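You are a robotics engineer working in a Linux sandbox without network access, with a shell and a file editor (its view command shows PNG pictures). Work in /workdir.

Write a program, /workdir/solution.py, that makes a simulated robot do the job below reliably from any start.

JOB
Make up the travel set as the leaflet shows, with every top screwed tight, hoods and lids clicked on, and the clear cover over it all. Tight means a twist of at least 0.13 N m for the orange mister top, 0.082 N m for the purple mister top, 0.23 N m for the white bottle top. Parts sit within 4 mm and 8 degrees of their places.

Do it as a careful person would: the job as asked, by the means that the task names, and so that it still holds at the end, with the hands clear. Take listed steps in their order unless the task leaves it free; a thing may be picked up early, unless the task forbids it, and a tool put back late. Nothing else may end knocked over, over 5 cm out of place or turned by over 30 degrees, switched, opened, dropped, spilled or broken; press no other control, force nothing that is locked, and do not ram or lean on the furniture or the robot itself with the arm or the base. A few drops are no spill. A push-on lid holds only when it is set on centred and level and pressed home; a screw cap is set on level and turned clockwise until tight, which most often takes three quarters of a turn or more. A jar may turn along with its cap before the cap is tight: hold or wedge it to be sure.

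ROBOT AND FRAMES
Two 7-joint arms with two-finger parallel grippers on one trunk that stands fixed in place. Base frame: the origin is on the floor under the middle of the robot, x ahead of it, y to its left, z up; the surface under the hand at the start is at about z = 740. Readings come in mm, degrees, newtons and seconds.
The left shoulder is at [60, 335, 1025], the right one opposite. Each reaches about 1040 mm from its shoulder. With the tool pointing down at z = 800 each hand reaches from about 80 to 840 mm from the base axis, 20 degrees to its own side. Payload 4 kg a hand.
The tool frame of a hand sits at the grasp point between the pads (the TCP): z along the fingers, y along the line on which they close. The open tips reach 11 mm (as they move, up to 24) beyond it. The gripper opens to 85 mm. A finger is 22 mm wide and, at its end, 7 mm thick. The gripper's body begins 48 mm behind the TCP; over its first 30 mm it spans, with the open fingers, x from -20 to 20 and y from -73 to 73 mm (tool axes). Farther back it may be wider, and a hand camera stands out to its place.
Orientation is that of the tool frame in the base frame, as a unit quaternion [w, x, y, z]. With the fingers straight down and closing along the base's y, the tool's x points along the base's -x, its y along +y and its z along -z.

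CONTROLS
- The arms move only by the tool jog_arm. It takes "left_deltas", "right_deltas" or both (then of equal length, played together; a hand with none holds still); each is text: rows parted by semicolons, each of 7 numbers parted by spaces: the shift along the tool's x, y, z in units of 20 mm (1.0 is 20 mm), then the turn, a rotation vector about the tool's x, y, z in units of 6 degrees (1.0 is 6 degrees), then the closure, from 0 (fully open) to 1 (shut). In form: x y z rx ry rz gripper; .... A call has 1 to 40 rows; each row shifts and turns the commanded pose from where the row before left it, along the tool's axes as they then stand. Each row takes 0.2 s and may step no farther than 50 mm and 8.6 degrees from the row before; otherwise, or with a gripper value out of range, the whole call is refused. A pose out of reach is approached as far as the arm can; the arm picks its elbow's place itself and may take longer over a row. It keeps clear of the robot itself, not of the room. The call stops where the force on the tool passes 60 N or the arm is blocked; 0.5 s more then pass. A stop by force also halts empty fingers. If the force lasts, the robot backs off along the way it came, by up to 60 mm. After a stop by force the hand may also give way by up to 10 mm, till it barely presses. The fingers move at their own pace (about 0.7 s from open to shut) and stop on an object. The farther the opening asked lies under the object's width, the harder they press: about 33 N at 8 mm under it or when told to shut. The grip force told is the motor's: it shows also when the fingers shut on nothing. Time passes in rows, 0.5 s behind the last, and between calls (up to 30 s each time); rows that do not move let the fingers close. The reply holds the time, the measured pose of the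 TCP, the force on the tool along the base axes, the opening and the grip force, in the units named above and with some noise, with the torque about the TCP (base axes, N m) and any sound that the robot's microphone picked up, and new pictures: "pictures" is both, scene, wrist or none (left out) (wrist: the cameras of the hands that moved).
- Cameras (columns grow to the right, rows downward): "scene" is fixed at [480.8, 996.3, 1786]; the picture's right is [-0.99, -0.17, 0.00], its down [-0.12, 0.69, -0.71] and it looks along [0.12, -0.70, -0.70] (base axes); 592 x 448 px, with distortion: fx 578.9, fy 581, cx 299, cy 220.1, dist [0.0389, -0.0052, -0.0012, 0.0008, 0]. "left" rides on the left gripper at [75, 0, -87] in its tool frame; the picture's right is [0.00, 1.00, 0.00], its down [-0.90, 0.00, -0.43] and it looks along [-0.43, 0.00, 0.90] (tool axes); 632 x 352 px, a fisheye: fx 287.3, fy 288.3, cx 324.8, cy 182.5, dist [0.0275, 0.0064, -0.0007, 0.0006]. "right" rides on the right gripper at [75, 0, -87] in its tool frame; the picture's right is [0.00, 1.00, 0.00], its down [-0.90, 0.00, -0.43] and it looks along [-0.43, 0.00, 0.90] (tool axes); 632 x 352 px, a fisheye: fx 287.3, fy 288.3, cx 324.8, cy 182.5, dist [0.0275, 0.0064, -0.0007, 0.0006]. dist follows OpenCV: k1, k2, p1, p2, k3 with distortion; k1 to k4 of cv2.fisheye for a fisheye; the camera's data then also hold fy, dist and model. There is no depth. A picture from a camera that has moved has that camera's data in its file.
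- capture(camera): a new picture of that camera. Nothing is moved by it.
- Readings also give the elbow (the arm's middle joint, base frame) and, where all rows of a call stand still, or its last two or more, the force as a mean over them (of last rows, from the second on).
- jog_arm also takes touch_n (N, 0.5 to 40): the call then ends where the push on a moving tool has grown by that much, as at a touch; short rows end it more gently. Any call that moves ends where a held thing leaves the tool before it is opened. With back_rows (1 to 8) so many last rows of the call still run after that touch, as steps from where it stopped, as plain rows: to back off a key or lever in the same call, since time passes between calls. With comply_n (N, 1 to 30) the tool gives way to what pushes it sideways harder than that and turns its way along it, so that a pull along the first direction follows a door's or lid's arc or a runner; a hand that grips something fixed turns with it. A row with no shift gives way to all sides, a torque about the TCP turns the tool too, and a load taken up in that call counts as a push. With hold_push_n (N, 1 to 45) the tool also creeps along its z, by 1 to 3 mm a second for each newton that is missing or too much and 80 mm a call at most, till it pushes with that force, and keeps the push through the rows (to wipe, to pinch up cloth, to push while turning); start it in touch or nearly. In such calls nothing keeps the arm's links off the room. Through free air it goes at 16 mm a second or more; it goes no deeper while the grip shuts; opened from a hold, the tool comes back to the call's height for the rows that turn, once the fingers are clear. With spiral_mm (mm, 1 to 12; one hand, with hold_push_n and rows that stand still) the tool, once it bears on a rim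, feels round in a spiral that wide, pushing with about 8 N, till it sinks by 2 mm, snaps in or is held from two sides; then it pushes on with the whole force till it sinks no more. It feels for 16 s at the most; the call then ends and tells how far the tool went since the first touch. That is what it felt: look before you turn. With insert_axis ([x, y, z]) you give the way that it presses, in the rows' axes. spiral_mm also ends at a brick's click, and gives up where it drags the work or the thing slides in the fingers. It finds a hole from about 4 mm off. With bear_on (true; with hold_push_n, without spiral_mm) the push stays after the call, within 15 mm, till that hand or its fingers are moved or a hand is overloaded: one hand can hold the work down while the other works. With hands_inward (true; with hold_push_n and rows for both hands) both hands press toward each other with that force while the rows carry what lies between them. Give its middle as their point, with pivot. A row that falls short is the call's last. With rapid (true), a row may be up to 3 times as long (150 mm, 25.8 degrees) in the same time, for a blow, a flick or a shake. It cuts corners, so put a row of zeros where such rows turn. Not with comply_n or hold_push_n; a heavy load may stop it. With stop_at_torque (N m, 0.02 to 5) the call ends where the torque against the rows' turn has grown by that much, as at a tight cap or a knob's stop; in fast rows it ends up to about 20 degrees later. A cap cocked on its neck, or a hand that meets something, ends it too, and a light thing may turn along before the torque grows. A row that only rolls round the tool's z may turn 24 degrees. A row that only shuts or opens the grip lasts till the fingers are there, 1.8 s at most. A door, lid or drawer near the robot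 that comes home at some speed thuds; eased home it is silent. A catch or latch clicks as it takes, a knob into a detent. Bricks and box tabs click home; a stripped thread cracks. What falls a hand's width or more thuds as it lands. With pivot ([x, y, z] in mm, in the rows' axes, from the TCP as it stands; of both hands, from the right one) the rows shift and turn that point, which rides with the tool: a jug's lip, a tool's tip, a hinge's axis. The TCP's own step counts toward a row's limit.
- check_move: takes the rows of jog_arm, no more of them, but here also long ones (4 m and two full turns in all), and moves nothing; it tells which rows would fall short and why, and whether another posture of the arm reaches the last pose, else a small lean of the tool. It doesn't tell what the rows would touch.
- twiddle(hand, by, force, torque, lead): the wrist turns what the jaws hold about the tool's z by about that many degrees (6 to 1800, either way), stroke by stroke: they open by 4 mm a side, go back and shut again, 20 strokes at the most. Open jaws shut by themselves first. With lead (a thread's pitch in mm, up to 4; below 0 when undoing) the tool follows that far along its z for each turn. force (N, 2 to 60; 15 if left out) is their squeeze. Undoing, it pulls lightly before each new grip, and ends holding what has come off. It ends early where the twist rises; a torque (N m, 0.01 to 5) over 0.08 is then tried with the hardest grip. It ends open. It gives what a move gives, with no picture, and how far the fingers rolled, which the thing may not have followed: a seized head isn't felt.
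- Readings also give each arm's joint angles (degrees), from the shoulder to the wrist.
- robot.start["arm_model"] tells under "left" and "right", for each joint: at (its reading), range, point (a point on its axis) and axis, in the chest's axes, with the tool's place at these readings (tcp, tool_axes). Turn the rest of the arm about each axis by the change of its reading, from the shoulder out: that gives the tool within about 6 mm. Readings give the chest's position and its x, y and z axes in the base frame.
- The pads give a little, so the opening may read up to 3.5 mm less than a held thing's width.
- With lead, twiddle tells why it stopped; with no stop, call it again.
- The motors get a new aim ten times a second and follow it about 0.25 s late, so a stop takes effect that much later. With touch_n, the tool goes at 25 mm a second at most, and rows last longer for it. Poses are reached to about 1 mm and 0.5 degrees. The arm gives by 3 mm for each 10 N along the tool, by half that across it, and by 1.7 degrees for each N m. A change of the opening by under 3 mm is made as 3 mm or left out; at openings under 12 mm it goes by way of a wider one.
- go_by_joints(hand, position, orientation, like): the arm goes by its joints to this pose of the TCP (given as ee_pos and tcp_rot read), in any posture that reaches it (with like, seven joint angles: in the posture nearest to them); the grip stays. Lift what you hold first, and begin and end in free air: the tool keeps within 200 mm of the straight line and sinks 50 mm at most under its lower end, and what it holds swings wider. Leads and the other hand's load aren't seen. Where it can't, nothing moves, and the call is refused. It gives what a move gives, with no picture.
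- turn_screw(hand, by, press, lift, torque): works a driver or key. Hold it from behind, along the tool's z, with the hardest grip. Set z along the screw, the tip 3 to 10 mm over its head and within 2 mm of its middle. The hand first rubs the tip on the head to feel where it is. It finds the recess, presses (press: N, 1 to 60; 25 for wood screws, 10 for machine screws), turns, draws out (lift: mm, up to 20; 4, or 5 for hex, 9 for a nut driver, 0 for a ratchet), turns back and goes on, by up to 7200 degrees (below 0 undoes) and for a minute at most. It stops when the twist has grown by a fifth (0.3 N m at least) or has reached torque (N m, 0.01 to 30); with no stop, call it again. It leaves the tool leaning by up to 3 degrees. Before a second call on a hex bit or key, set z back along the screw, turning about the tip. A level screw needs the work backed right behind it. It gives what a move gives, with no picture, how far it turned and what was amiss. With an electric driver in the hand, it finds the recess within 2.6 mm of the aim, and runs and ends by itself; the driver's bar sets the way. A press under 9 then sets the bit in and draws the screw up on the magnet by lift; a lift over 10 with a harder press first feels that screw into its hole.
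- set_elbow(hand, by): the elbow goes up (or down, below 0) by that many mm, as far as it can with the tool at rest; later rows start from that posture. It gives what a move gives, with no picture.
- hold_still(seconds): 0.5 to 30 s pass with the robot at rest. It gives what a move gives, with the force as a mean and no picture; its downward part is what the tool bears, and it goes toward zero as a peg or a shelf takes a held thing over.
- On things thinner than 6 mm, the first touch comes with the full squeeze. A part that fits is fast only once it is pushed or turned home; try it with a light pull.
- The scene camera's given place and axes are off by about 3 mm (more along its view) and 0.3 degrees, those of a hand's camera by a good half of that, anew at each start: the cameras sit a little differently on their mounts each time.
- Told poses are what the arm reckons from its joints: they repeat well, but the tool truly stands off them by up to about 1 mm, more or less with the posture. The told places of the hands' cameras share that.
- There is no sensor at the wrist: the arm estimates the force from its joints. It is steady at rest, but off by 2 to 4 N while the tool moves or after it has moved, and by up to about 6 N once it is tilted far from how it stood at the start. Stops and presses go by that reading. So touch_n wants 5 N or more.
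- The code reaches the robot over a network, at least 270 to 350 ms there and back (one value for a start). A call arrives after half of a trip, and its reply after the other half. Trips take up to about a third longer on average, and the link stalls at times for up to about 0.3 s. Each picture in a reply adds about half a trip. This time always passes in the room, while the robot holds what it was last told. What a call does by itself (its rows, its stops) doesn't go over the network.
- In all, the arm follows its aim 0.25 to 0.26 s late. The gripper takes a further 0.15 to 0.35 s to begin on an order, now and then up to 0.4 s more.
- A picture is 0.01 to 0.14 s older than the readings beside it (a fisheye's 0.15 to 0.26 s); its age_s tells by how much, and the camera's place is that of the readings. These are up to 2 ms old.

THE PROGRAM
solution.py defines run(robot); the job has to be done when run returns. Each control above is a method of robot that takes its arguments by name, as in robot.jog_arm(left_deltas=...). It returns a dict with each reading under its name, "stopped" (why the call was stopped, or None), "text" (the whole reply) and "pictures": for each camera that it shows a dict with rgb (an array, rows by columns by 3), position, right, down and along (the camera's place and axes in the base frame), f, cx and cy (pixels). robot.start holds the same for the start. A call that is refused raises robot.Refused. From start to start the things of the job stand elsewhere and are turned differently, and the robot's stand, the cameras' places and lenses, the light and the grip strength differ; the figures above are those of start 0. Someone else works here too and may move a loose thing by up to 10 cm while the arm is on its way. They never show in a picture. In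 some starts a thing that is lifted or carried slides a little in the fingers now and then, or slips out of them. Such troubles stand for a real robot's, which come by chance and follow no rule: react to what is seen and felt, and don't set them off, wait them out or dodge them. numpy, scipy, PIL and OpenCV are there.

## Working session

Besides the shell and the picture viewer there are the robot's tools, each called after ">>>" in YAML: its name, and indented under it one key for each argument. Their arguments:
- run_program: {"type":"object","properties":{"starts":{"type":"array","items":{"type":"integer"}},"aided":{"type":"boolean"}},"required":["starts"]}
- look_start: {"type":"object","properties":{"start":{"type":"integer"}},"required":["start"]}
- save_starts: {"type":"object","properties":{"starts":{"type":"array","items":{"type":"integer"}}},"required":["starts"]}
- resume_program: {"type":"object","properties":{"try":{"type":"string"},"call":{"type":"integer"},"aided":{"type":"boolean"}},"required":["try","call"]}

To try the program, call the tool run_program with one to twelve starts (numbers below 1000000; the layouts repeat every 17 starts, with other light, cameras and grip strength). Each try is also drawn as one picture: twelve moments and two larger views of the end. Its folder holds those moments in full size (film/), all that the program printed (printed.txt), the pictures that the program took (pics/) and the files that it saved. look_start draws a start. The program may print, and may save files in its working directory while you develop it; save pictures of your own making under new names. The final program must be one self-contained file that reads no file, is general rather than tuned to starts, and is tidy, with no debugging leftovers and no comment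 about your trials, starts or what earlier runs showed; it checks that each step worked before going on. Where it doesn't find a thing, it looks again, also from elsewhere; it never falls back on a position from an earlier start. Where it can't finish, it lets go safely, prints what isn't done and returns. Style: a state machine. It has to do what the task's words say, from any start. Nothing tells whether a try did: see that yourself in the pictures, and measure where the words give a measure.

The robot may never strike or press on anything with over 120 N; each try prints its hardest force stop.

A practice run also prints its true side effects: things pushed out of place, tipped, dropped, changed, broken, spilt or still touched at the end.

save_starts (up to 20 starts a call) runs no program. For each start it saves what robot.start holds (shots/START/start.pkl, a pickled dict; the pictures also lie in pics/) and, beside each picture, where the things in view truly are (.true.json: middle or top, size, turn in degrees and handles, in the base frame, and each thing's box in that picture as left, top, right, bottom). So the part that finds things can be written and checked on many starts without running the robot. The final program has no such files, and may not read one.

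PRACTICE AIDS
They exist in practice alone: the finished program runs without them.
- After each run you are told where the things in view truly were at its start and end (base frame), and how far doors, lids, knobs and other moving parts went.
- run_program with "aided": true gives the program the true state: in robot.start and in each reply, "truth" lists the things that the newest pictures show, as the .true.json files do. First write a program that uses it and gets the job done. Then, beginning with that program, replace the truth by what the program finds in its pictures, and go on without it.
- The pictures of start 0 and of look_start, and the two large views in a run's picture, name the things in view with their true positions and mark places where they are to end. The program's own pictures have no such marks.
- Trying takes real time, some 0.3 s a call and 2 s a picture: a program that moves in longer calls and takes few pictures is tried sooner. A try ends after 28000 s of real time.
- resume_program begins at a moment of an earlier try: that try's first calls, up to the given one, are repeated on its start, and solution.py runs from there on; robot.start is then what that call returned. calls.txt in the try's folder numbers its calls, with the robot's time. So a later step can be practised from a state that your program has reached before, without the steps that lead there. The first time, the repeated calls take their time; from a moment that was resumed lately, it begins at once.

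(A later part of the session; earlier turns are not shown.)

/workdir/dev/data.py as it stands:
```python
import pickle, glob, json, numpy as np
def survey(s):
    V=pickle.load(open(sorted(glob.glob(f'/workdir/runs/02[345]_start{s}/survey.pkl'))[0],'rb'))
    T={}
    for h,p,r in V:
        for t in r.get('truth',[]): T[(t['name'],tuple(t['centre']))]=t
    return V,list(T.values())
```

```bash
cd /workdir; ls; ls dev dev/src; wc -l dev/src/*; cat dev/src/a_head.py dev/src/b_things.py
```

```text
dev
pics
runs
shots
solution.py
start0
v
dev:
base.py
cam.py
data.py
e1.py
e10.py
e11.py
e12.py
e13.py
e14.py
e15.py
e2.py
e3.py
e4.py
e5.py
e6.py
e7.py
e8.py
e9.py
lib.py
mont.py
src
worlds.pkl

dev/src:
a_head.py
b_things.py
c_view.py
d_find.py
e_arm.py
   95 dev/src/a_head.py
  122 dev/src/b_things.py
  165 dev/src/c_view.py
  139 dev/src/d_find.py
  155 dev/src/e_arm.py
  676 total
"""Makes up the travel set: bottles, tops, hoods, pots, lids and tools go into the case, the cover over them.

Lengths are in mm, angles in degrees, forces in N. A hand's attitude is given by its heading (where the
fingers point, seen from above) and its lean from the vertical. A part keeps the lean at which it was
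picked, so that it stays upright.
"""
import copy
import math
from dataclasses import dataclass, field

import cv2
import numpy as np
from scipy import ndimage
from scipy.spatial.transform import Rotation

TABLE = 740.0
UP = np.array([0.0, 0.0, 1.0])
HANDS = ('left', 'right')
TRAVEL_HEIGHT = 950.0


# ---------------------------------------------------------------------------------------------- geometry

def turn(angle):
    c, s = math.cos(math.radians(angle)), math.sin(math.radians(angle))
    return np.array([[c, -s, 0.0], [s, c, 0.0], [0.0, 0.0, 1.0]])


def attitude(heading, lean):
    """Tool axes, with the camera on the upper, far side of the fingers."""
    c, s = math.cos(math.radians(lean)), math.sin(math.radians(lean))
    return turn(heading) @ np.array([[c, 0.0, s], [0.0, -1.0, 0.0], [s, 0.0, -c]])


def wrap(angle, period=360.0):
    return (angle + period / 2) % period - period / 2


def point(xy, z):
    return np.array([xy[0], xy[1], z], float)


def apart(a, b):
    return math.hypot(a[0] - b[0], a[1] - b[1])


def circle(radius, height, count=48):
    """Points of a level circle round the z axis, and the tangents at them."""
    a = np.linspace(0, 2 * np.pi, count, endpoint=False)
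    c, s = np.cos(a), np.sin(a)
    return np.stack([radius * c, radius * s, np.full(count, float(height))], 1), np.stack([-s, c, 0 * a], 1)


def line(a, b, pitch=3.0):
    """Points along a straight edge, short of its ends, and the tangents at them."""
    a, b = np.array(a, float), np.array(b, float)
    length = np.linalg.norm(b - a)
    t = np.linspace(1.2, length - 1.2, max(2, int(length / pitch)))[:, None] / length
    return a + t * (b - a), np.tile((b - a) / length, (len(t), 1))


def joined(edges):
    return np.vstack([e[0] for e in edges]), np.vstack([e[1] for e in edges])


def rectangle(length, width, height, pitch=3.0):
    corners = [(u * length / 2, v * width / 2, height) for u, v in ((-1, -1), (1, -1), (1, 1), (-1, 1))]
    return joined([line(corners[i - 1], corners[i], pitch) for i in range(4)])


# ----------------------------------------------------------------------------------------------- gripper

def finger_links(opening):
    """The links of one finger: outline in the tool's (y, z) plane and half width along x."""
    y = opening / 2
    tip = math.sqrt(57.5 ** 2 - (y - 5.7) ** 2) - 33
    swing = math.radians(40) - math.asin((y - 5.7) / 57.5)
    elbow = np.array([30.6 + 31.8 * math.cos(swing - 0.13), -83.5 + 31.8 * math.sin(swing - 0.13)])
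    knuckle = np.array([y + 25.5, tip - 51])
    inner = np.array([y + 7.5, tip - 44.5])
    return [
        ([(y, tip), (y + 7.3, tip), (y + 7.3, tip - 38), (y, tip - 38)], 11.0),
        ([(y + 7, tip - 17), (y + 12, tip - 22), (y + 15, tip - 36), (y + 7, tip - 38)], 9.0),
        ([(y + 2, tip - 38), (y + 14, tip - 36), knuckle + (3, 5.5), knuckle + (6, 0), knuckle + (0, -6),
          inner + (-4, -6)], 13.5),
        ([knuckle + (0, 6), knuckle + (6, 2), elbow + (6, 0), elbow + (-6, 0), knuckle + (-6, 0)], 10.0),
        ([inner + (0, 6), inner + (6, 2), (19, -79), (7, -77), inner + (-6, 2)], 19.5),
        ([elbow + (6, 0), (37, -90), (25, -83), elbow + (-4, 5)], 10.0)]


def finger_corners(opening):
    """Corner points, in the tool frame, of each link of both fingers."""
    return [np.array([(x, side * y, z) for y, z in outline for x in (-half, half)])
            for outline, half in finger_links(opening) for side in (-1, 1)]


# ------------------------------------------------------------------------------------------------ things

# Log red/green and blue/green against the table, the spread of these, and the range of log brightness.
COLOURS = {
    'green': ((-0.45, -0.18), 0.09, -1.3, 0.4), 'yellow': ((0.17, -0.60), 0.09, -1.0, 0.5),
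    'pink': ((0.48, 0.29), 0.09, -1.4, 0.3), 'orange': ((0.52, -0.45), 0.09, -1.5, 0.1),
    'purple': ((0.31, 0.68), 0.11, -1.7, 0.1), 'red': ((0.90, -0.04), 0.13, -1.9, -0.2),
    'teal': ((-0.56, 0.11), 0.10, -1.2, 0.4), 'white': ((0.01, 0.09), 0.045, -0.9, 0.8),
    'clear': ((0.02, 0.0), 0.06, -0.7, 0.8), 'black': ((-0.02, 0.15), 0.13, -3.0, -1.0),
    'wood': ((0.25, -0.26), 0.08, -1.3, 0.1), 'plate': ((-0.12, 0.20), 0.05, -0.5, 0.5),
    'navy': ((-0.24, 0.37), 0.08, -1.5, -0.3)}


@dataclass(frozen=True)
class Kind:
    """An upright, round thing. Heights count from its foot."""
    name: str
    colour: str
    profile: tuple
    rings: tuple
    foot: float = TABLE

    @property
    def height(self):
        return self.profile[-1][1]

    @property
    def radius(self):
        return max(r for r, _ in self.profile)

    def radius_at(self, height):
        radii, heights = zip(*self.profile)
        return np.interp(height, heights, radii)

    def steps(self):
        """A few cylinders (radius, height) that hold the thing."""
        if self is FUNNEL:
            return [(self.radius_at(h), h + 8) for h in (3, 11, 19, 27)] + [(5.7, self.height)]
        return sorted({r: h for r, h in self.profile}.items())


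def squeeze_bottle(colour):
    return Kind(colour + ' bottle', colour, ((18, 0), (18, 63), (10, 70), (10, 86)), ((7, 86), (17.7, 64)))


def mister_top(colour):
    return Kind(colour + ' mister top', colour, ((12, 0), (12, 16), (8.5, 17), (8.5, 22), (7, 23), (7, 38)),
                ((6.8, 37), (12.1, 16)), 818.0)


def hood(colour):
    return Kind(colour + ' hood', colour, ((11, 0), (11, 24)), ((10.8, 24),))


MISTER = Kind('mister bottle', 'clear', ((16.5, 0), (16.5, 68), (9.5, 75), (9.5, 90)),
              ((9.2, 90), (16.3, 68), (16.3, 35), (15.5, 1)))
GREEN, YELLOW, PINK = (squeeze_bottle(colour) for colour in ('green', 'yellow', 'pink'))
ORANGE_TOP, PURPLE_TOP = mister_top('orange'), mister_top('purple')
ORANGE_HOOD, PURPLE_HOOD = hood('orange'), hood('purple')
CAP = Kind('white bottle top', 'white', ((13.5, 0), (13.5, 22)), ((13.15, 21.3),))
POT = Kind('cream pot', 'white', ((21.3, 0), (21.3, 21), (19.5, 22), (19.5, 30)), ((16.25, 30), (19.5, 30)))
LID = Kind('pot lid', 'teal', ((22.5, 0), (22.5, 11)), ((22.4, 10.6),))
FUNNEL = Kind('funnel', 'red', ((23, 0), (23, 3), (5.7, 35), (4.8, 54)), ((23.1, 2), (3, 54.5)))
DROPPER = Kind('dropper', 'black', ((4, 0), (4, 50), (7, 56), (7, 80), (4, 85)), ((7.1, 77),), 746.0)
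SPATULA = Kind('spatula', 'red', ((4, 0), (4, 47), (8, 48), (8, 78)), (), 746.0)


@dataclass(frozen=True)
class Fixture:
    """A box-like thing. Its blocks and its marks, of the telling colour, are (from u, to u, width, top z)."""
    name: str
    colour: str
    blocks: tuple
    marks: tuple


CASE = Fixture('case', 'plate', ((-156, 156, 136, 770),), ((-151, 151, 126, 770),))
RACK = Fixture('rack', 'wood', ((-112, -3, 40, 818), (-112, 112, 48, 768)),
               ((-110, 110, 38, 766), (-112, 112, 48, 744)))
COVER = Fixture('cover', 'navy', ((-155, 155, 134, 853), (-30, 30, 15, 872)),
                ((-30, 30, 15, 870), (-30, 30, 15, 860)))

PLATE = 770.0
# The case's wells: place along and across it, radius, and height of the floor.
WELLS = ((-120, 31, 16.7, 748), (-60, 31, 16.7, 748), (0, 31, 18.15, 748), (60, 31, 18.15, 748),
         (120, 31, 18.15, 748), (-112, -31, 21.8, 758), (-46, -31, 21.8, 758), (22, -31, 23.3, 758),
         (80, -31, 3.95, 748), (125, -31, 3.95, 748))
RACK_HOLES = {PURPLE_TOP: -85, ORANGE_TOP: -30, SPATULA: 35, DROPPER: 85}
# In the order in which they are searched for, the plainest first.
LOOSE = {GREEN: 1, YELLOW: 1, PINK: 1, FUNNEL: 1, LID: 2, POT: 2, PURPLE_HOOD: 1, ORANGE_HOOD: 1, CAP: 3, MISTER: 2}


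@dataclass(eq=False)
class Thing:
    kind: object
    xy: np.ndarray
    foot: float = TABLE
    yaw: float = 0.0

    def at(self, u, v=0.0):
        return self.xy + turn(self.yaw)[:2, :2] @ (u, v)

    def hulls(self):
        """Sets of points whose convex hulls cover the thing."""
        if isinstance(self.kind, Fixture):
            return [np.array([point(self.at(u, v), z) for u in np.linspace(a, b, 7) for v in (-w / 2, w / 2)
                              for z in (TABLE, top)]) for a, b, w, top in self.kind.blocks]
        rims = [circle(r, h, 12)[0] + point(self.xy, self.foot) for r, h in self.kind.profile]
        return [np.vstack(pair) for pair in zip(rims, rims[1:])]

    def distance(self, points):
        """How far each of some points is from the thing."""
        if isinstance(self.kind, Fixture):
            local = (points[..., :2] - self.xy) @ turn(self.yaw)[:2, :2]
            gaps = [np.stack([np.abs(local[..., 0] - (a + b) / 2) - (b - a) / 2, np.abs(local[..., 1]) - w / 2,
                              points[..., 2] - top], -1) for a, b, w, top in self.kind.blocks]
        else:
            out = np.linalg.norm(points[..., :2] - self.xy, axis=-1)
            gaps = [np.stack([out - r, points[..., 2] - self.foot - h], -1) for r, h in self.kind.steps()]
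        return np.min([np.linalg.norm(np.maximum(g, 0), axis=-1) + np.minimum(g.max(-1), 0) for g in gaps], 0)
```

```bash
cd /workdir; cat dev/src/c_view.py dev/src/d_find.py
```

```text
# ------------------------------------------------------------------------------------------------ seeing

class View:
    """A picture of a hand's camera, with the place that it was taken from."""

    def __init__(self, picture, tcp, tool, opening, offset=(0, 0, 0), white=None):
        self.tcp, self.tool, self.opening = tcp, tool, opening
        self.origin = np.asarray(picture['position'], float) + tool @ offset
        self.axes = np.array([picture['right'], picture['down'], picture['along']], float)
        self.focal = np.array([picture['f'], picture.get('fy', picture['f'])], float)
        self.centre = np.array([picture['cx'], picture['cy']], float) - 0.5
        self.lens = np.asarray(picture['dist'], float)
        self.rgb = cv2.GaussianBlur(picture['rgb'].astype(np.float32), (0, 0), 0.7)
        self.log = np.log(self.rgb + 6)
        self.framed = self._frame_mask()
        self.free = self.framed * (1 - self._finger_mask())
        self.table = self._table_colour(white)

    def project(self, points):
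        local = (np.asarray(points) - self.origin) @ self.axes.T
        across = np.hypot(local[..., 0], local[..., 1]) + 1e-9
        angle = np.minimum(np.arctan2(across, local[..., 2]), 1.5)
        scale = angle * (1 + angle ** 2 * np.polyval(self.lens[::-1], angle ** 2)) / across
        return local[..., :2] * scale[..., None] * self.focal + self.centre

    @staticmethod
    def sample(image, pixels):
        grid = np.asarray(pixels, np.float32)
        grid = grid if grid.ndim == 3 else grid.reshape(1, -1, 2)
        values = cv2.remap(image, grid[..., 0], grid[..., 1], cv2.INTER_LINEAR)
        return values.reshape(np.shape(pixels)[:-1] + image.shape[2:])

    def _frame_mask(self):
        rows, columns = np.indices(self.rgb.shape[:2])
        mask = (np.hypot(columns - self.centre[0], rows - self.centre[1]) < 1.08 * self.focal[0]).astype(np.float32)
        mask[:2] = mask[-2:] = mask[:, :2] = mask[:, -2:] = 0
        return mask

    def _finger_mask(self):
        mask = np.zeros(self.rgb.shape[:2], np.uint8)
        for corners in finger_corners(self.opening):
            between = (corners[:, None] + corners[None]).reshape(-1, 3) / 2
            pixels = self.project(self.tcp + between @ self.tool.T)
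            cv2.fillConvexPoly(mask, cv2.convexHull(np.round(pixels).astype(np.int32)), 1)
        return cv2.dilate(mask, np.ones((7, 7), np.uint8)).astype(np.float32)

    def covered_by(self, things, margin=2):
        mask = np.zeros(self.rgb.shape[:2], np.uint8)
        for hull in (hull for thing in things for hull in thing.hulls()):
            cv2.fillConvexPoly(mask, cv2.convexHull(np.round(self.project(hull)).astype(np.int32)), 1)
        return cv2.dilate(mask, np.ones((2 * margin + 1,) * 2, np.uint8)).astype(np.float32)

    def without(self, things, margin=2):
        """The same view, blind where some things stand."""
        view = copy.copy(self)
        view.free = self.free * (1 - self.covered_by(things, margin))
        return view

    def _table_colour(self, white):
        """Log colour of the bare table top, against which all other colours are judged."""
        x, y = np.meshgrid(np.arange(505, 900, 6.0), np.arange(-460, 560, 6.0))
        pixels = self.project(np.stack([x, y, np.full_like(x, TABLE)], -1))
        colours = self.sample(self.log, pixels)[self.sample(self.free, pixels) > 0.99]
        if len(colours) < 50:
            return np.full(3, 5.0) if white is None else white
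        tint = chroma(colours)
        usual = np.median(tint, 0) if white is None else chroma(white)
        for _ in range(3):
            distance = np.linalg.norm(tint - usual, axis=1)
            bare = distance <= max(0.06, np.percentile(distance, 5))
            usual = np.median(tint[bare], 0)
        return np.median(colours[bare], 0)

    def likeness(self, colour):
        """For each pixel, from 0 to 1, how well it matches a colour."""
        tint, spread, darkest, brightest = COLOURS[colour]
        relative = self.log - self.table.astype(np.float32)
        error = chroma(relative) - np.float32(tint)
        length = np.linalg.norm(tint)
        if length > 0.3:
            along = np.float32(tint) / length
            error = error - 0.5 * (error @ along)[..., None] * along
        light = relative[..., 1]
        beyond = np.maximum(0, np.maximum(darkest - light, light - brightest))
        match = np.exp(-0.5 * ((error ** 2).sum(-1) / spread ** 2 + (beyond / 0.15) ** 2))
        if colour == 'clear':
            glints = self.detail()[..., 1] ** 2
            match = match * 1.6 * glints / (glints + 0.015 ** 2 + 4 * np.median(glints[self.free > 0]))
        return match.astype(np.float32)

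    def detail(self):
        """The fine structure of the picture without its soft shadows: all that there is to see of clear plastic."""
        grey = self.log.mean(2)
        around = cv2.GaussianBlur(grey * self.free, (0, 0), 2.5) / (cv2.GaussianBlur(self.free, (0, 0), 2.5) + 1e-4)
        return np.dstack([cv2.GaussianBlur((grey - around) * self.free, (0, 0), 0.6)] * 3)

    def edges(self, points, tangents, reach, mask=None):
        """Offsets (pixels, along the normals) of the picture's edges from a model's, and how clear they are."""
        pixels = self.project(points)
        along = self.project(points + 0.2 * tangents) - pixels
        along /= np.linalg.norm(along, axis=1, keepdims=True) + 1e-9
        normals = along[:, ::-1] * (1, -1)
        steps = np.arange(-reach - 1, reach + 1.01, 0.5)
        probe = pixels[:, None] + steps[None, :, None] * normals[:, None]
        profile = sum(self.sample(self.rgb, probe + k * along[:, None]) for k in (-1, 0, 1)) / 3
        slope = np.linalg.norm(profile[:, 2:] - profile[:, :-2], axis=2)
        steps = steps[1:-1]
        inner = slope[:, 1:-1]
        peaks = inner * ((inner >= slope[:, :-2]) & (inner >= slope[:, 2:]))
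        best = np.argmax(peaks * np.exp(-0.5 * (steps[1:-1] / reach) ** 2), axis=1)
        row = np.arange(len(points))
        before, peak, after = (slope[row, best + k] for k in (0, 1, 2))
        offsets = steps[best + 1] + 0.25 * np.clip((before - after) / (before - 2 * peak + after - 1e-6), -1, 1)
        contrast = peaks[row, best] / (0.04 * profile.mean((1, 2)) + 2.5)
        seen = self.sample(self.free if mask is None else mask, pixels) > 0.99
        return pixels, normals, offsets, seen * contrast ** 2 / (1 + contrast ** 2), seen


def chroma(log_colour):
    return log_colour[..., ::2] - log_colour[..., 1:2]


def fit_edges(views, model, guess, freedom, reaches=(4, 3, 2, 1.5), unmasked=False):
    """Adjusts a model's parameters till its edges lie on those of the pictures.

    model(parameters, view) gives points, their tangents and which of them the view can see. freedom is how far
    each parameter may be expected to lie from the guess. Returns the parameters and the share of the visible
    model that an edge was found for.
    """
    guess, freedom = np.array(guess, float), np.array(freedom, float)
    values, support = guess.copy(), 0.0
    for reach in reaches:
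        slopes, offsets, weights, visible = [], [], [], 0
        for view in views:
            points, tangents, shown = model(values, view)
            pixels, normals, offset, weight, seen = view.edges(points, tangents, reach, view.framed if unmasked else None)
            moved = [view.project(model(values + step, view)[0]) for step in 0.05 * np.eye(len(values))]
            slopes.append(np.stack([((m - pixels) * normals).sum(1) / 0.05 for m in moved], 1))
            offsets.append(offset)
            weights.append(weight * shown)
            visible += (seen * shown).sum()
        slopes, offsets, weights = np.vstack(slopes), np.concatenate(offsets), np.concatenate(weights)
        change = np.zeros(len(values))
        for tolerance in np.geomspace(reach, 0.5, 6):
            trust = weights / (1 + ((offsets - slopes @ change) / tolerance) ** 2) ** 2
            change = np.linalg.solve(slopes.T @ (slopes * trust[:, None]) + np.diag(freedom ** -2),
                                     slopes.T @ (trust * offsets) + (guess - values) / freedom ** 2)
        values = values + change
        support = (weights * (np.abs(offsets - slopes @ change) < 1.0)).sum() / (visible + 4)
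    return values, support


def camera_offset(views):
    """How far, in the tool's axes, a camera sits from its told place; judged by the open finger tips."""
    points, tangents = joined([line(a, b, 0.8) for s in (-1, 1) for a, b in (
        ((10.65, s * 42.6, 7.6), (10.65, s * 49.3, 7.6)), ((7, s * 42.6, 10.75), (-7, s * 42.6, 10.75)),
        ((10.65, s * 49.3, 6), (10.65, s * 49.3, -4)), ((-10.9, s * 42.6, 4), (-10.9, s * 42.6, -15)))])

    def model(offset, view):
        return view.tcp + (points - offset) @ view.tool.T, tangents @ view.tool.T, 1.0

    offset, support = fit_edges(views, model, (0, 0, 0), (2, 2, 3), (8, 5, 3, 2), unmasked=True)
    return offset if support > 0.3 else np.zeros(3)


class Chart:
    """A grid over part of the table, onto which pictures are laid out at a chosen height."""

    def __init__(self, low, high, pitch):
        self.pitch = pitch
        self.x, self.y = np.meshgrid(np.arange(low[0], high[0], pitch), np.arange(low[1], high[1], pitch))

    @classmethod
    def around(cls, xy, reach, pitch):
        return cls(np.subtract(xy[:2], reach), np.add(xy[:2], reach), pitch)

    def pixels(self, view, z):
        return view.project(np.stack([self.x, self.y, np.full_like(self.x, z)], -1))

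    def offsets(self, reach):
        steps = np.arange(-math.ceil(reach / self.pitch), math.ceil(reach / self.pitch) + 1) * self.pitch
        return np.meshgrid(steps, steps)

    @staticmethod
    def average(values, free, kernel):
        """Mean of the visible values under a kernel at each place, and the share of the kernel that is visible."""
        kernel = (kernel / kernel.sum()).astype(np.float32)
        seen = cv2.filter2D(free, -1, kernel, borderType=cv2.BORDER_CONSTANT)
        return cv2.filter2D(values * free, -1, kernel, borderType=cv2.BORDER_CONSTANT) / (seen + 0.05), seen

    def disc(self, view, likeness, radius, z):
        pixels = self.pixels(view, z)
        return self.average(view.sample(likeness, pixels), view.sample(view.free, pixels),
                            np.hypot(*self.offsets(radius)) <= max(radius, self.pitch))

    def ring(self, view, picture, radius, z):
        """How well the edges round each place follow a circle (-1 to 1), and the share of it that is visible."""
        pixels = self.pixels(view, z)
        image, free = view.sample(picture, pixels), view.sample(view.free, pixels)
        gx, gy = (cv2.Sobel(image, -1, a, 1 - a, scale=0.125 / self.pitch) for a in (1, 0))
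        energy = (gx * gx + gy * gy).sum(2) + 0.04 ** 2
        dx, dy = self.offsets(radius + 2 * self.pitch)
        band = np.exp(-0.5 * ((np.hypot(dx, dy) - radius) / (0.6 * self.pitch)) ** 2)
        band, angle = (band / band.sum()).astype(np.float32), 2 * np.arctan2(dy, dx).astype(np.float32)
        fit = (cv2.filter2D((gx * gx - gy * gy).sum(2) / energy * free, -1, band * np.cos(angle))
               + cv2.filter2D(2 * (gx * gy).sum(2) / energy * free, -1, band * np.sin(angle)))
        seen = cv2.filter2D(free, -1, band, borderType=cv2.BORDER_CONSTANT)
        return fit / (seen + 0.05), seen

    def weight(self, view, z):
        """Views from close above count most."""
        drop = max(view.origin[2] - z, 1.0)
        return (drop ** 2 / (drop ** 2 + (self.x - view.origin[0]) ** 2 + (self.y - view.origin[1]) ** 2)) ** 2

    def peaks(self, score, count, spacing):
        score, found = score.copy(), []
        for _ in range(count):
            index = np.unravel_index(np.argmax(score), score.shape)
            found.append((np.array([self.x[index], self.y[index]]), float(score[index])))
            score[np.hypot(self.x - self.x[index], self.y - self.y[index]) < spacing] = -1
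        return found


def evidence(views, chart, kind, foot):
    """For each place of a chart, how much the views speak for such a thing standing there (0 to 1)."""
    total, weights = np.zeros_like(chart.x), 0.0
    levels = np.array((0.7, 0.8, 0.9) if kind in (DROPPER, SPATULA) else (0.15, 0.45, 0.7)) * kind.height
    for view in views:
        weight = chart.weight(view, foot + kind.height)
        if weight.max() < 0.1:
            continue
        likeness = view.likeness(kind.colour)
        discs = [chart.disc(view, likeness, (0.3 if kind is SPATULA else 0.85) * kind.radius_at(h), foot + h)
                 for h in levels]
        picture = 3 * view.detail() if kind is MISTER else view.log
        rings = [chart.ring(view, picture, r, foot + h) for r, h in kind.rings]
        colour = np.mean([value for value, _ in discs], 0)
        shape = np.maximum(0, np.mean([value for value, _ in rings], 0)) if rings else colour
        weight = weight * np.mean([seen for _, seen in discs + rings], 0) ** 3
        total = total + weight * np.sqrt(np.maximum(0, colour * shape))
        weights = weights + weight
    return (total / (weights + 0.1)) ** 2


def find_fixture(views, chart, kind):
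    """The likeliest place of a box-like thing, and how well it fits there (0 to 1)."""
    layers = []
    for *_, z in kind.marks:
        total, weights = 0.0, 0.0
        for view in views:
            pixels = chart.pixels(view, z)
            weight = chart.weight(view, z) * view.sample(view.free, pixels)
            total, weights = total + weight * view.sample(view.likeness(kind.colour), pixels), weights + weight
        layers.append((total / (weights + 0.01)).astype(np.float32))
    dx, dy = chart.offsets(max(math.hypot(max(-a, b), w / 2) for a, b, w, _ in kind.marks) + 12)
    best = (-1.0, None, None)
    for yaw in np.arange(-90, 90, 3.0):
        u, v = np.tensordot(turn(-yaw)[:2, :2], (dx, dy), 1)
        score = 0.0
        for layer, (a, b, w, _) in zip(layers, kind.marks):
            out = np.maximum(np.abs(u - (a + b) / 2) - (b - a) / 2, np.abs(v) - w / 2)
            inside = np.clip(0.5 - out / chart.pitch, 0, 1)
            border = np.clip(0.5 - (out - 10) / chart.pitch, 0, 1) - inside
            kernel = inside / inside.sum() - 0.7 * border / border.sum()
            score = score + cv2.filter2D(layer, -1, kernel.astype(np.float32), borderType=cv2.BORDER_CONSTANT)
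        (xy, value), = chart.peaks(score / len(layers), 1, 1)
        best = max(best, (value, xy, yaw), key=lambda entry: entry[0])
    return Thing(kind, best[1], TABLE, best[2]), best[0]


def fit_fixture(views, thing, edges, freedom, reaches):
    """Refines the place and yaw of a thing whose edges (points and tangents in its own frame) are given."""
    def model(values, _):
        axes = turn(values[2])
        return edges[0] @ axes.T + point(values, values[3]), edges[1] @ axes.T, 1.0

    values, support = fit_edges(views, model, (*thing.xy, thing.yaw, 0.0), freedom, reaches)
    return Thing(thing.kind, values[:2], thing.foot, values[2]), support


def fit_case(views, case, reaches=(9, 6, 4, 2.5, 1.5)):
    rims = [circle(r, PLATE, int(12 + 1.5 * r)) for _, _, r, _ in WELLS]
    edges = joined([rectangle(302, 126, PLATE, 5)] + [(p + (*well[:2], 0), t) for (p, t), well in zip(rims, WELLS)])
    return fit_fixture(views, case, edges, (8, 8, 4, 1), reaches)


def fit_round(views, kind, xy, foot, freedom=(3, 3, 0.3, 0.3), reaches=(3, 2, 1.5)):
    """Refines the place of an upright, round thing by its rings. Returns x, y, foot and the support."""
    points, tangents = joined([circle(r, h) for r, h in kind.rings])
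    outward = np.cross(tangents, UP)
    levels = np.arange(0.0, kind.height + 0.1, 1.0)

    def model(values, view):
        base = point(values, values[2])
        eye = view.origin - base
        rise = (levels - points[:, 2:]) / (eye[2] - points[:, 2:])
        passing = np.linalg.norm(points[:, None, :2] + rise[..., None] * (eye - points)[:, None, :2], axis=2)
        hidden = (levels > points[:, 2:] + 2.5) & (passing < kind.radius_at(levels) + 0.2)
        return points + values[3] * outward + base, tangents, ~hidden.any(1) | (kind.colour == 'clear')

    values, support = fit_edges(views, model, (*xy, foot, 0.0), freedom, reaches)
    return values[:3], support
```

```bash
cd /workdir; cat dev/src/e_arm.py dev/e15.py dev/lib.py
```

```text
# ------------------------------------------------------------------------------------------------ moving

class Trouble(Exception):
    """A step did not go as it should."""


GRIP_DEPTH = 12.0
SHOULDERS = {'left': np.array([60.0, 335.0, 1025.0]), 'right': np.array([60.0, -335.0, 1025.0])}


def bearing(side, xy):
    return math.degrees(math.atan2(xy[1] - SHOULDERS[side][1], xy[0] - SHOULDERS[side][0]))


@dataclass(frozen=True, eq=False)
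class Pose:
    """Where the point between the finger tips is, and the hand's attitude."""
    grip: np.ndarray
    heading: float
    lean: float

    @property
    def axes(self):
        return attitude(self.heading, self.lean)

    @property
    def tcp(self):
        return self.grip - GRIP_DEPTH * self.axes[:, 2]

    @property
    def ahead(self):
        return turn(self.heading)[:, 0]

    def shifted(self, shift):
        return Pose(self.grip + shift, self.heading, self.lean)

    def at_height(self, z):
        return Pose(point(self.grip, z), self.heading, self.lean)

    def toward(self, other, share):
        return Pose(self.grip + share * (other.grip - self.grip),
                    self.heading + share * wrap(other.heading - self.heading),
                    self.lean + share * (other.lean - self.lean))

    def stretch(self, side):
        """Distance from a shoulder to the wrist."""
        return np.linalg.norm(self.tcp - 309.5 * self.axes[:, 2] - SHOULDERS[side])


PARKED = {'left': Pose(np.array([400.0, 450.0, 1040.0]), 20, 10),
          'right': Pose(np.array([400.0, -450.0, 1040.0]), -20, 10)}


class Arm:
    """One arm with its gripper and camera. It keeps track of the pose that it was last told."""

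    def __init__(self, robot, side):
        self.robot, self.side, self.reading = robot, side, robot.start
        self.width = self.opening
        self.parked = False
        self.camera_offset, self.white = np.zeros(3), None
        self.resync()

    @property
    def tcp(self):
        return np.array(self.reading[self.side + '_ee_pos'], float)

    @property
    def axes(self):
        return Rotation.from_quat(np.roll(self.reading[self.side + '_tcp_rot'], -1)).as_matrix()

    @property
    def pose(self):
        _, y, z = self.axes.T
        heading = math.degrees(math.atan2(y[0], -y[1]))
        return Pose(self.tcp + GRIP_DEPTH * z, heading, math.degrees(math.atan2(z @ turn(heading)[:, 0], -z[2])))

    @property
    def opening(self):
        return float(self.reading[self.side + '_opening'])

    @property
    def push(self):
        return float(self.reading[self.side + '_wrist_force'][2])

    @property
    def holding(self):
        return self.opening > self.width + 1.8

    def heard(self, *sounds):
        lines = [text for text in self.reading['text'].splitlines() if text.startswith('heard')]
        return any(sound in text for text in lines for sound in sounds)

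    def resync(self):
        self.told, self.told_tcp, self.told_axes = self.pose, self.tcp, self.axes

    def move(self, *poses, width=None, pace=35.0, swing=7.5, rest=0, **options):
        """Goes through some poses. Returns whether a touch, if one was allowed for, ended the move early."""
        self.parked = False
        self.width = self.width if width is None else min(85.0, max(0.0, width))
        way = []
        for pose in poses:
            start = way[-1] if way else self.told
            count = max(1, math.ceil(max(np.linalg.norm(pose.grip - start.grip) / pace,
                                         math.hypot(wrap(pose.heading - start.heading), pose.lean - start.lean) / swing)))
            way += [start.toward(pose, (i + 1) / count) for i in range(count)]
        way += [way[-1] if way else None] * rest
        for first in range(0, len(way), 40):
            rows = '; '.join(self._row(pose) for pose in way[first:first + 40])
            self.reading = self.robot.jog_arm(**{self.side + '_deltas': rows}, **options)
            if self.reading['stopped'] or 'out of reach' in self.reading['text']:
                self.resync()
                if self.reading['stopped'] and 'touch_n' in options:
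                    return True
                raise Trouble('the %s arm stopped: %s' % (self.side, self.reading['stopped'] or 'out of reach'))
        return False

    def _row(self, pose):
        row = np.zeros(6)
        if pose is not None:
            row[:3] = self.told_axes.T @ (pose.tcp - self.told_tcp) / 20
            row[3:] = Rotation.from_matrix(self.told_axes.T @ pose.axes).as_rotvec(degrees=True) / 6
            self.told, self.told_tcp, self.told_axes = pose, pose.tcp, pose.axes
        return ' '.join('%.5f' % value for value in (*row, 1 - self.width / 85))

    def set_width(self, width):
        self.move(width=width, rest=1)

    def travel(self, pose):
        """A long move of the empty hand through free air, into a posture that suits the work."""
        self.parked = False
        if self.pose.grip[2] < TRAVEL_HEIGHT - 5:
            self.move(self.told.at_height(TRAVEL_HEIGHT))
        first_joint = (bearing(self.side, pose.grip) if self.side == 'right' else -bearing(self.side, pose.grip)) - 35
        self.reading = self.robot.go_by_joints(
            hand=self.side, position=pose.tcp.tolist(), like=[first_joint, 40, -60, 100, 70, 45, -60],
            orientation=np.roll(Rotation.from_matrix(pose.axes).as_quat(), 1).tolist())
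        self.resync()
        if self.reading['stopped']:
            raise Trouble('the %s arm stopped: %s' % (self.side, self.reading['stopped']))

    def park(self):
        if not self.parked:
            self.travel(PARKED[self.side])
            self.parked = True

    def look(self, *poses, **options):
        """Takes a picture, at rest at the end of a move."""
        self.move(*poses, rest=2, pictures='wrist', **options)
        if self.side not in (self.reading.get('pictures') or {}):
            self.reading = dict(self.reading, pictures=self.robot.capture(camera=self.side)['pictures'])
        return View(self.reading['pictures'][self.side], self.tcp, self.axes, self.opening,
                    self.camera_offset, self.white)

def run(robot):
    np.set_printoptions(suppress=True, precision=2, linewidth=200)
    A = {s: Arm(robot, s) for s in HANDS}; A['left'].park(); a = A['right']
    rng = np.random.default_rng(0)
    for xy, lean in (((760, 150), 38), ((740, -20), 30), ((700, -90), 20)):
        P = Pose(point(xy, 880), bearing('right', xy), lean)
        a.travel(P.at_height(950))
        for mode in ('direct', 'vert', 'zig'):
            for rep in range(2):
                a.move(P.shifted(-45 * P.ahead + 20 * UP)); a.move(P.shifted(20 * UP))
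                trim = np.zeros(3); log = []
                side = np.cross(UP, P.ahead)
                for i in range(5):
                    g = P.shifted(trim)
                    if mode == 'direct': a.move(g, pace=5)
                    elif mode == 'vert': a.move(g.shifted(10 * UP), g, pace=5)
                    else: a.move(g.shifted(10 * UP + 4 * side), g.shifted(10 * UP), g, pace=5)
                    e = P.grip - a.pose.grip; log.append('%5.2f %5.2f' % (e @ P.ahead, e @ side)); trim += e * [1, 1, 0] * 0.9
                for d in (3, 8):
                    a.move(g.shifted(-d * UP), pace=2.5, touch_n=6); e = P.grip - d * UP - a.pose.grip; log.append('>%5.2f %5.2f z%5.2f' % (e @ P.ahead, e @ side, e[2]))
                print(xy, '%-6s' % mode, ' | '.join(log))
import sys, glob, pickle, json
sys.path.insert(0,'/workdir/dev')
exec(''.join(open(f).read() for f in sorted(glob.glob('/workdir/dev/src/[a-y]_*.py'))))
np.set_printoptions(suppress=True, precision=2, linewidth=200)
from cam import tile, save
from data import survey
def qmat(q): return Rotation.from_quat([q[1], q[2], q[3], q[0]]).as_matrix()
def mkview(h,p,r,offset=(0,0,0),white=None): return View(p,np.array(r[h+'_ee_pos'],float),qmat(r[h+'_tcp_rot']),r[h+'_opening'],np.array(offset,float),white)
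def oldview(path,offset=(0,0,0)):
    p,r=pickle.load(open(path,'rb'))
    h=min(HANDS,key=lambda h:np.linalg.norm(p['position']-r[h+'_ee_pos']))
    return mkview(h,p,r,offset),r
def sviews(s,cal=True):
    V,T=survey(s); out=[]
    for h in ('right','left'):
        vs=[mkview(*v) for v in V if v[0]==h]; o=camera_offset(vs) if cal else np.zeros(3); w=np.median([v.table for v in vs],0)
        out+=[mkview(*v,o,w) for v in V if v[0]==h]
    return out,T
def draw(v,pts=(),box=None,k=3,gain=1.2,cols=((255,0,255),(0,255,255),(255,255,0),(0,255,0))):
    im=np.clip(v.rgb*gain,0,255).astype(np.uint8); x0,y0,x1,y1=box or (0,0,632,352)
    im=np.pad(im,((200,200),(200,200),(0,0)))[y0+200:y1+200,x0+200:x1+200]
    im=cv2.resize(im,None,fx=k,fy=k,interpolation=cv2.INTER_CUBIC)
    for P,c in zip(pts,cols):
        for u in v.project(P): cv2.circle(im,(int((u[0]-x0+.5)*k*16-8),int((u[1]-y0+.5)*k*16-8)),10,c,-1,cv2.LINE_AA,4)
    return im
NAMES={MISTER:'mister bottle',GREEN:'green sq',YELLOW:'yellow sq',PINK:'pink sq',ORANGE_TOP:'orange mister top',PURPLE_TOP:'purple mister top',ORANGE_HOOD:'orange mister hood',PURPLE_HOOD:'purple mister hood',CAP:'white bottle top',POT:'cream pot',LID:'lid',FUNNEL:'funnel',DROPPER:'dropper',SPATULA:'spatula'}
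KINDS={k.name:k for k in list(NAMES)+[CASE,RACK,COVER]}
def world(s): return [Thing(KINDS[n],np.array(xy,float),f,y) for n,xy,f,y in pickle.load(open('/workdir/dev/worlds.pkl','rb'))[s]]
```

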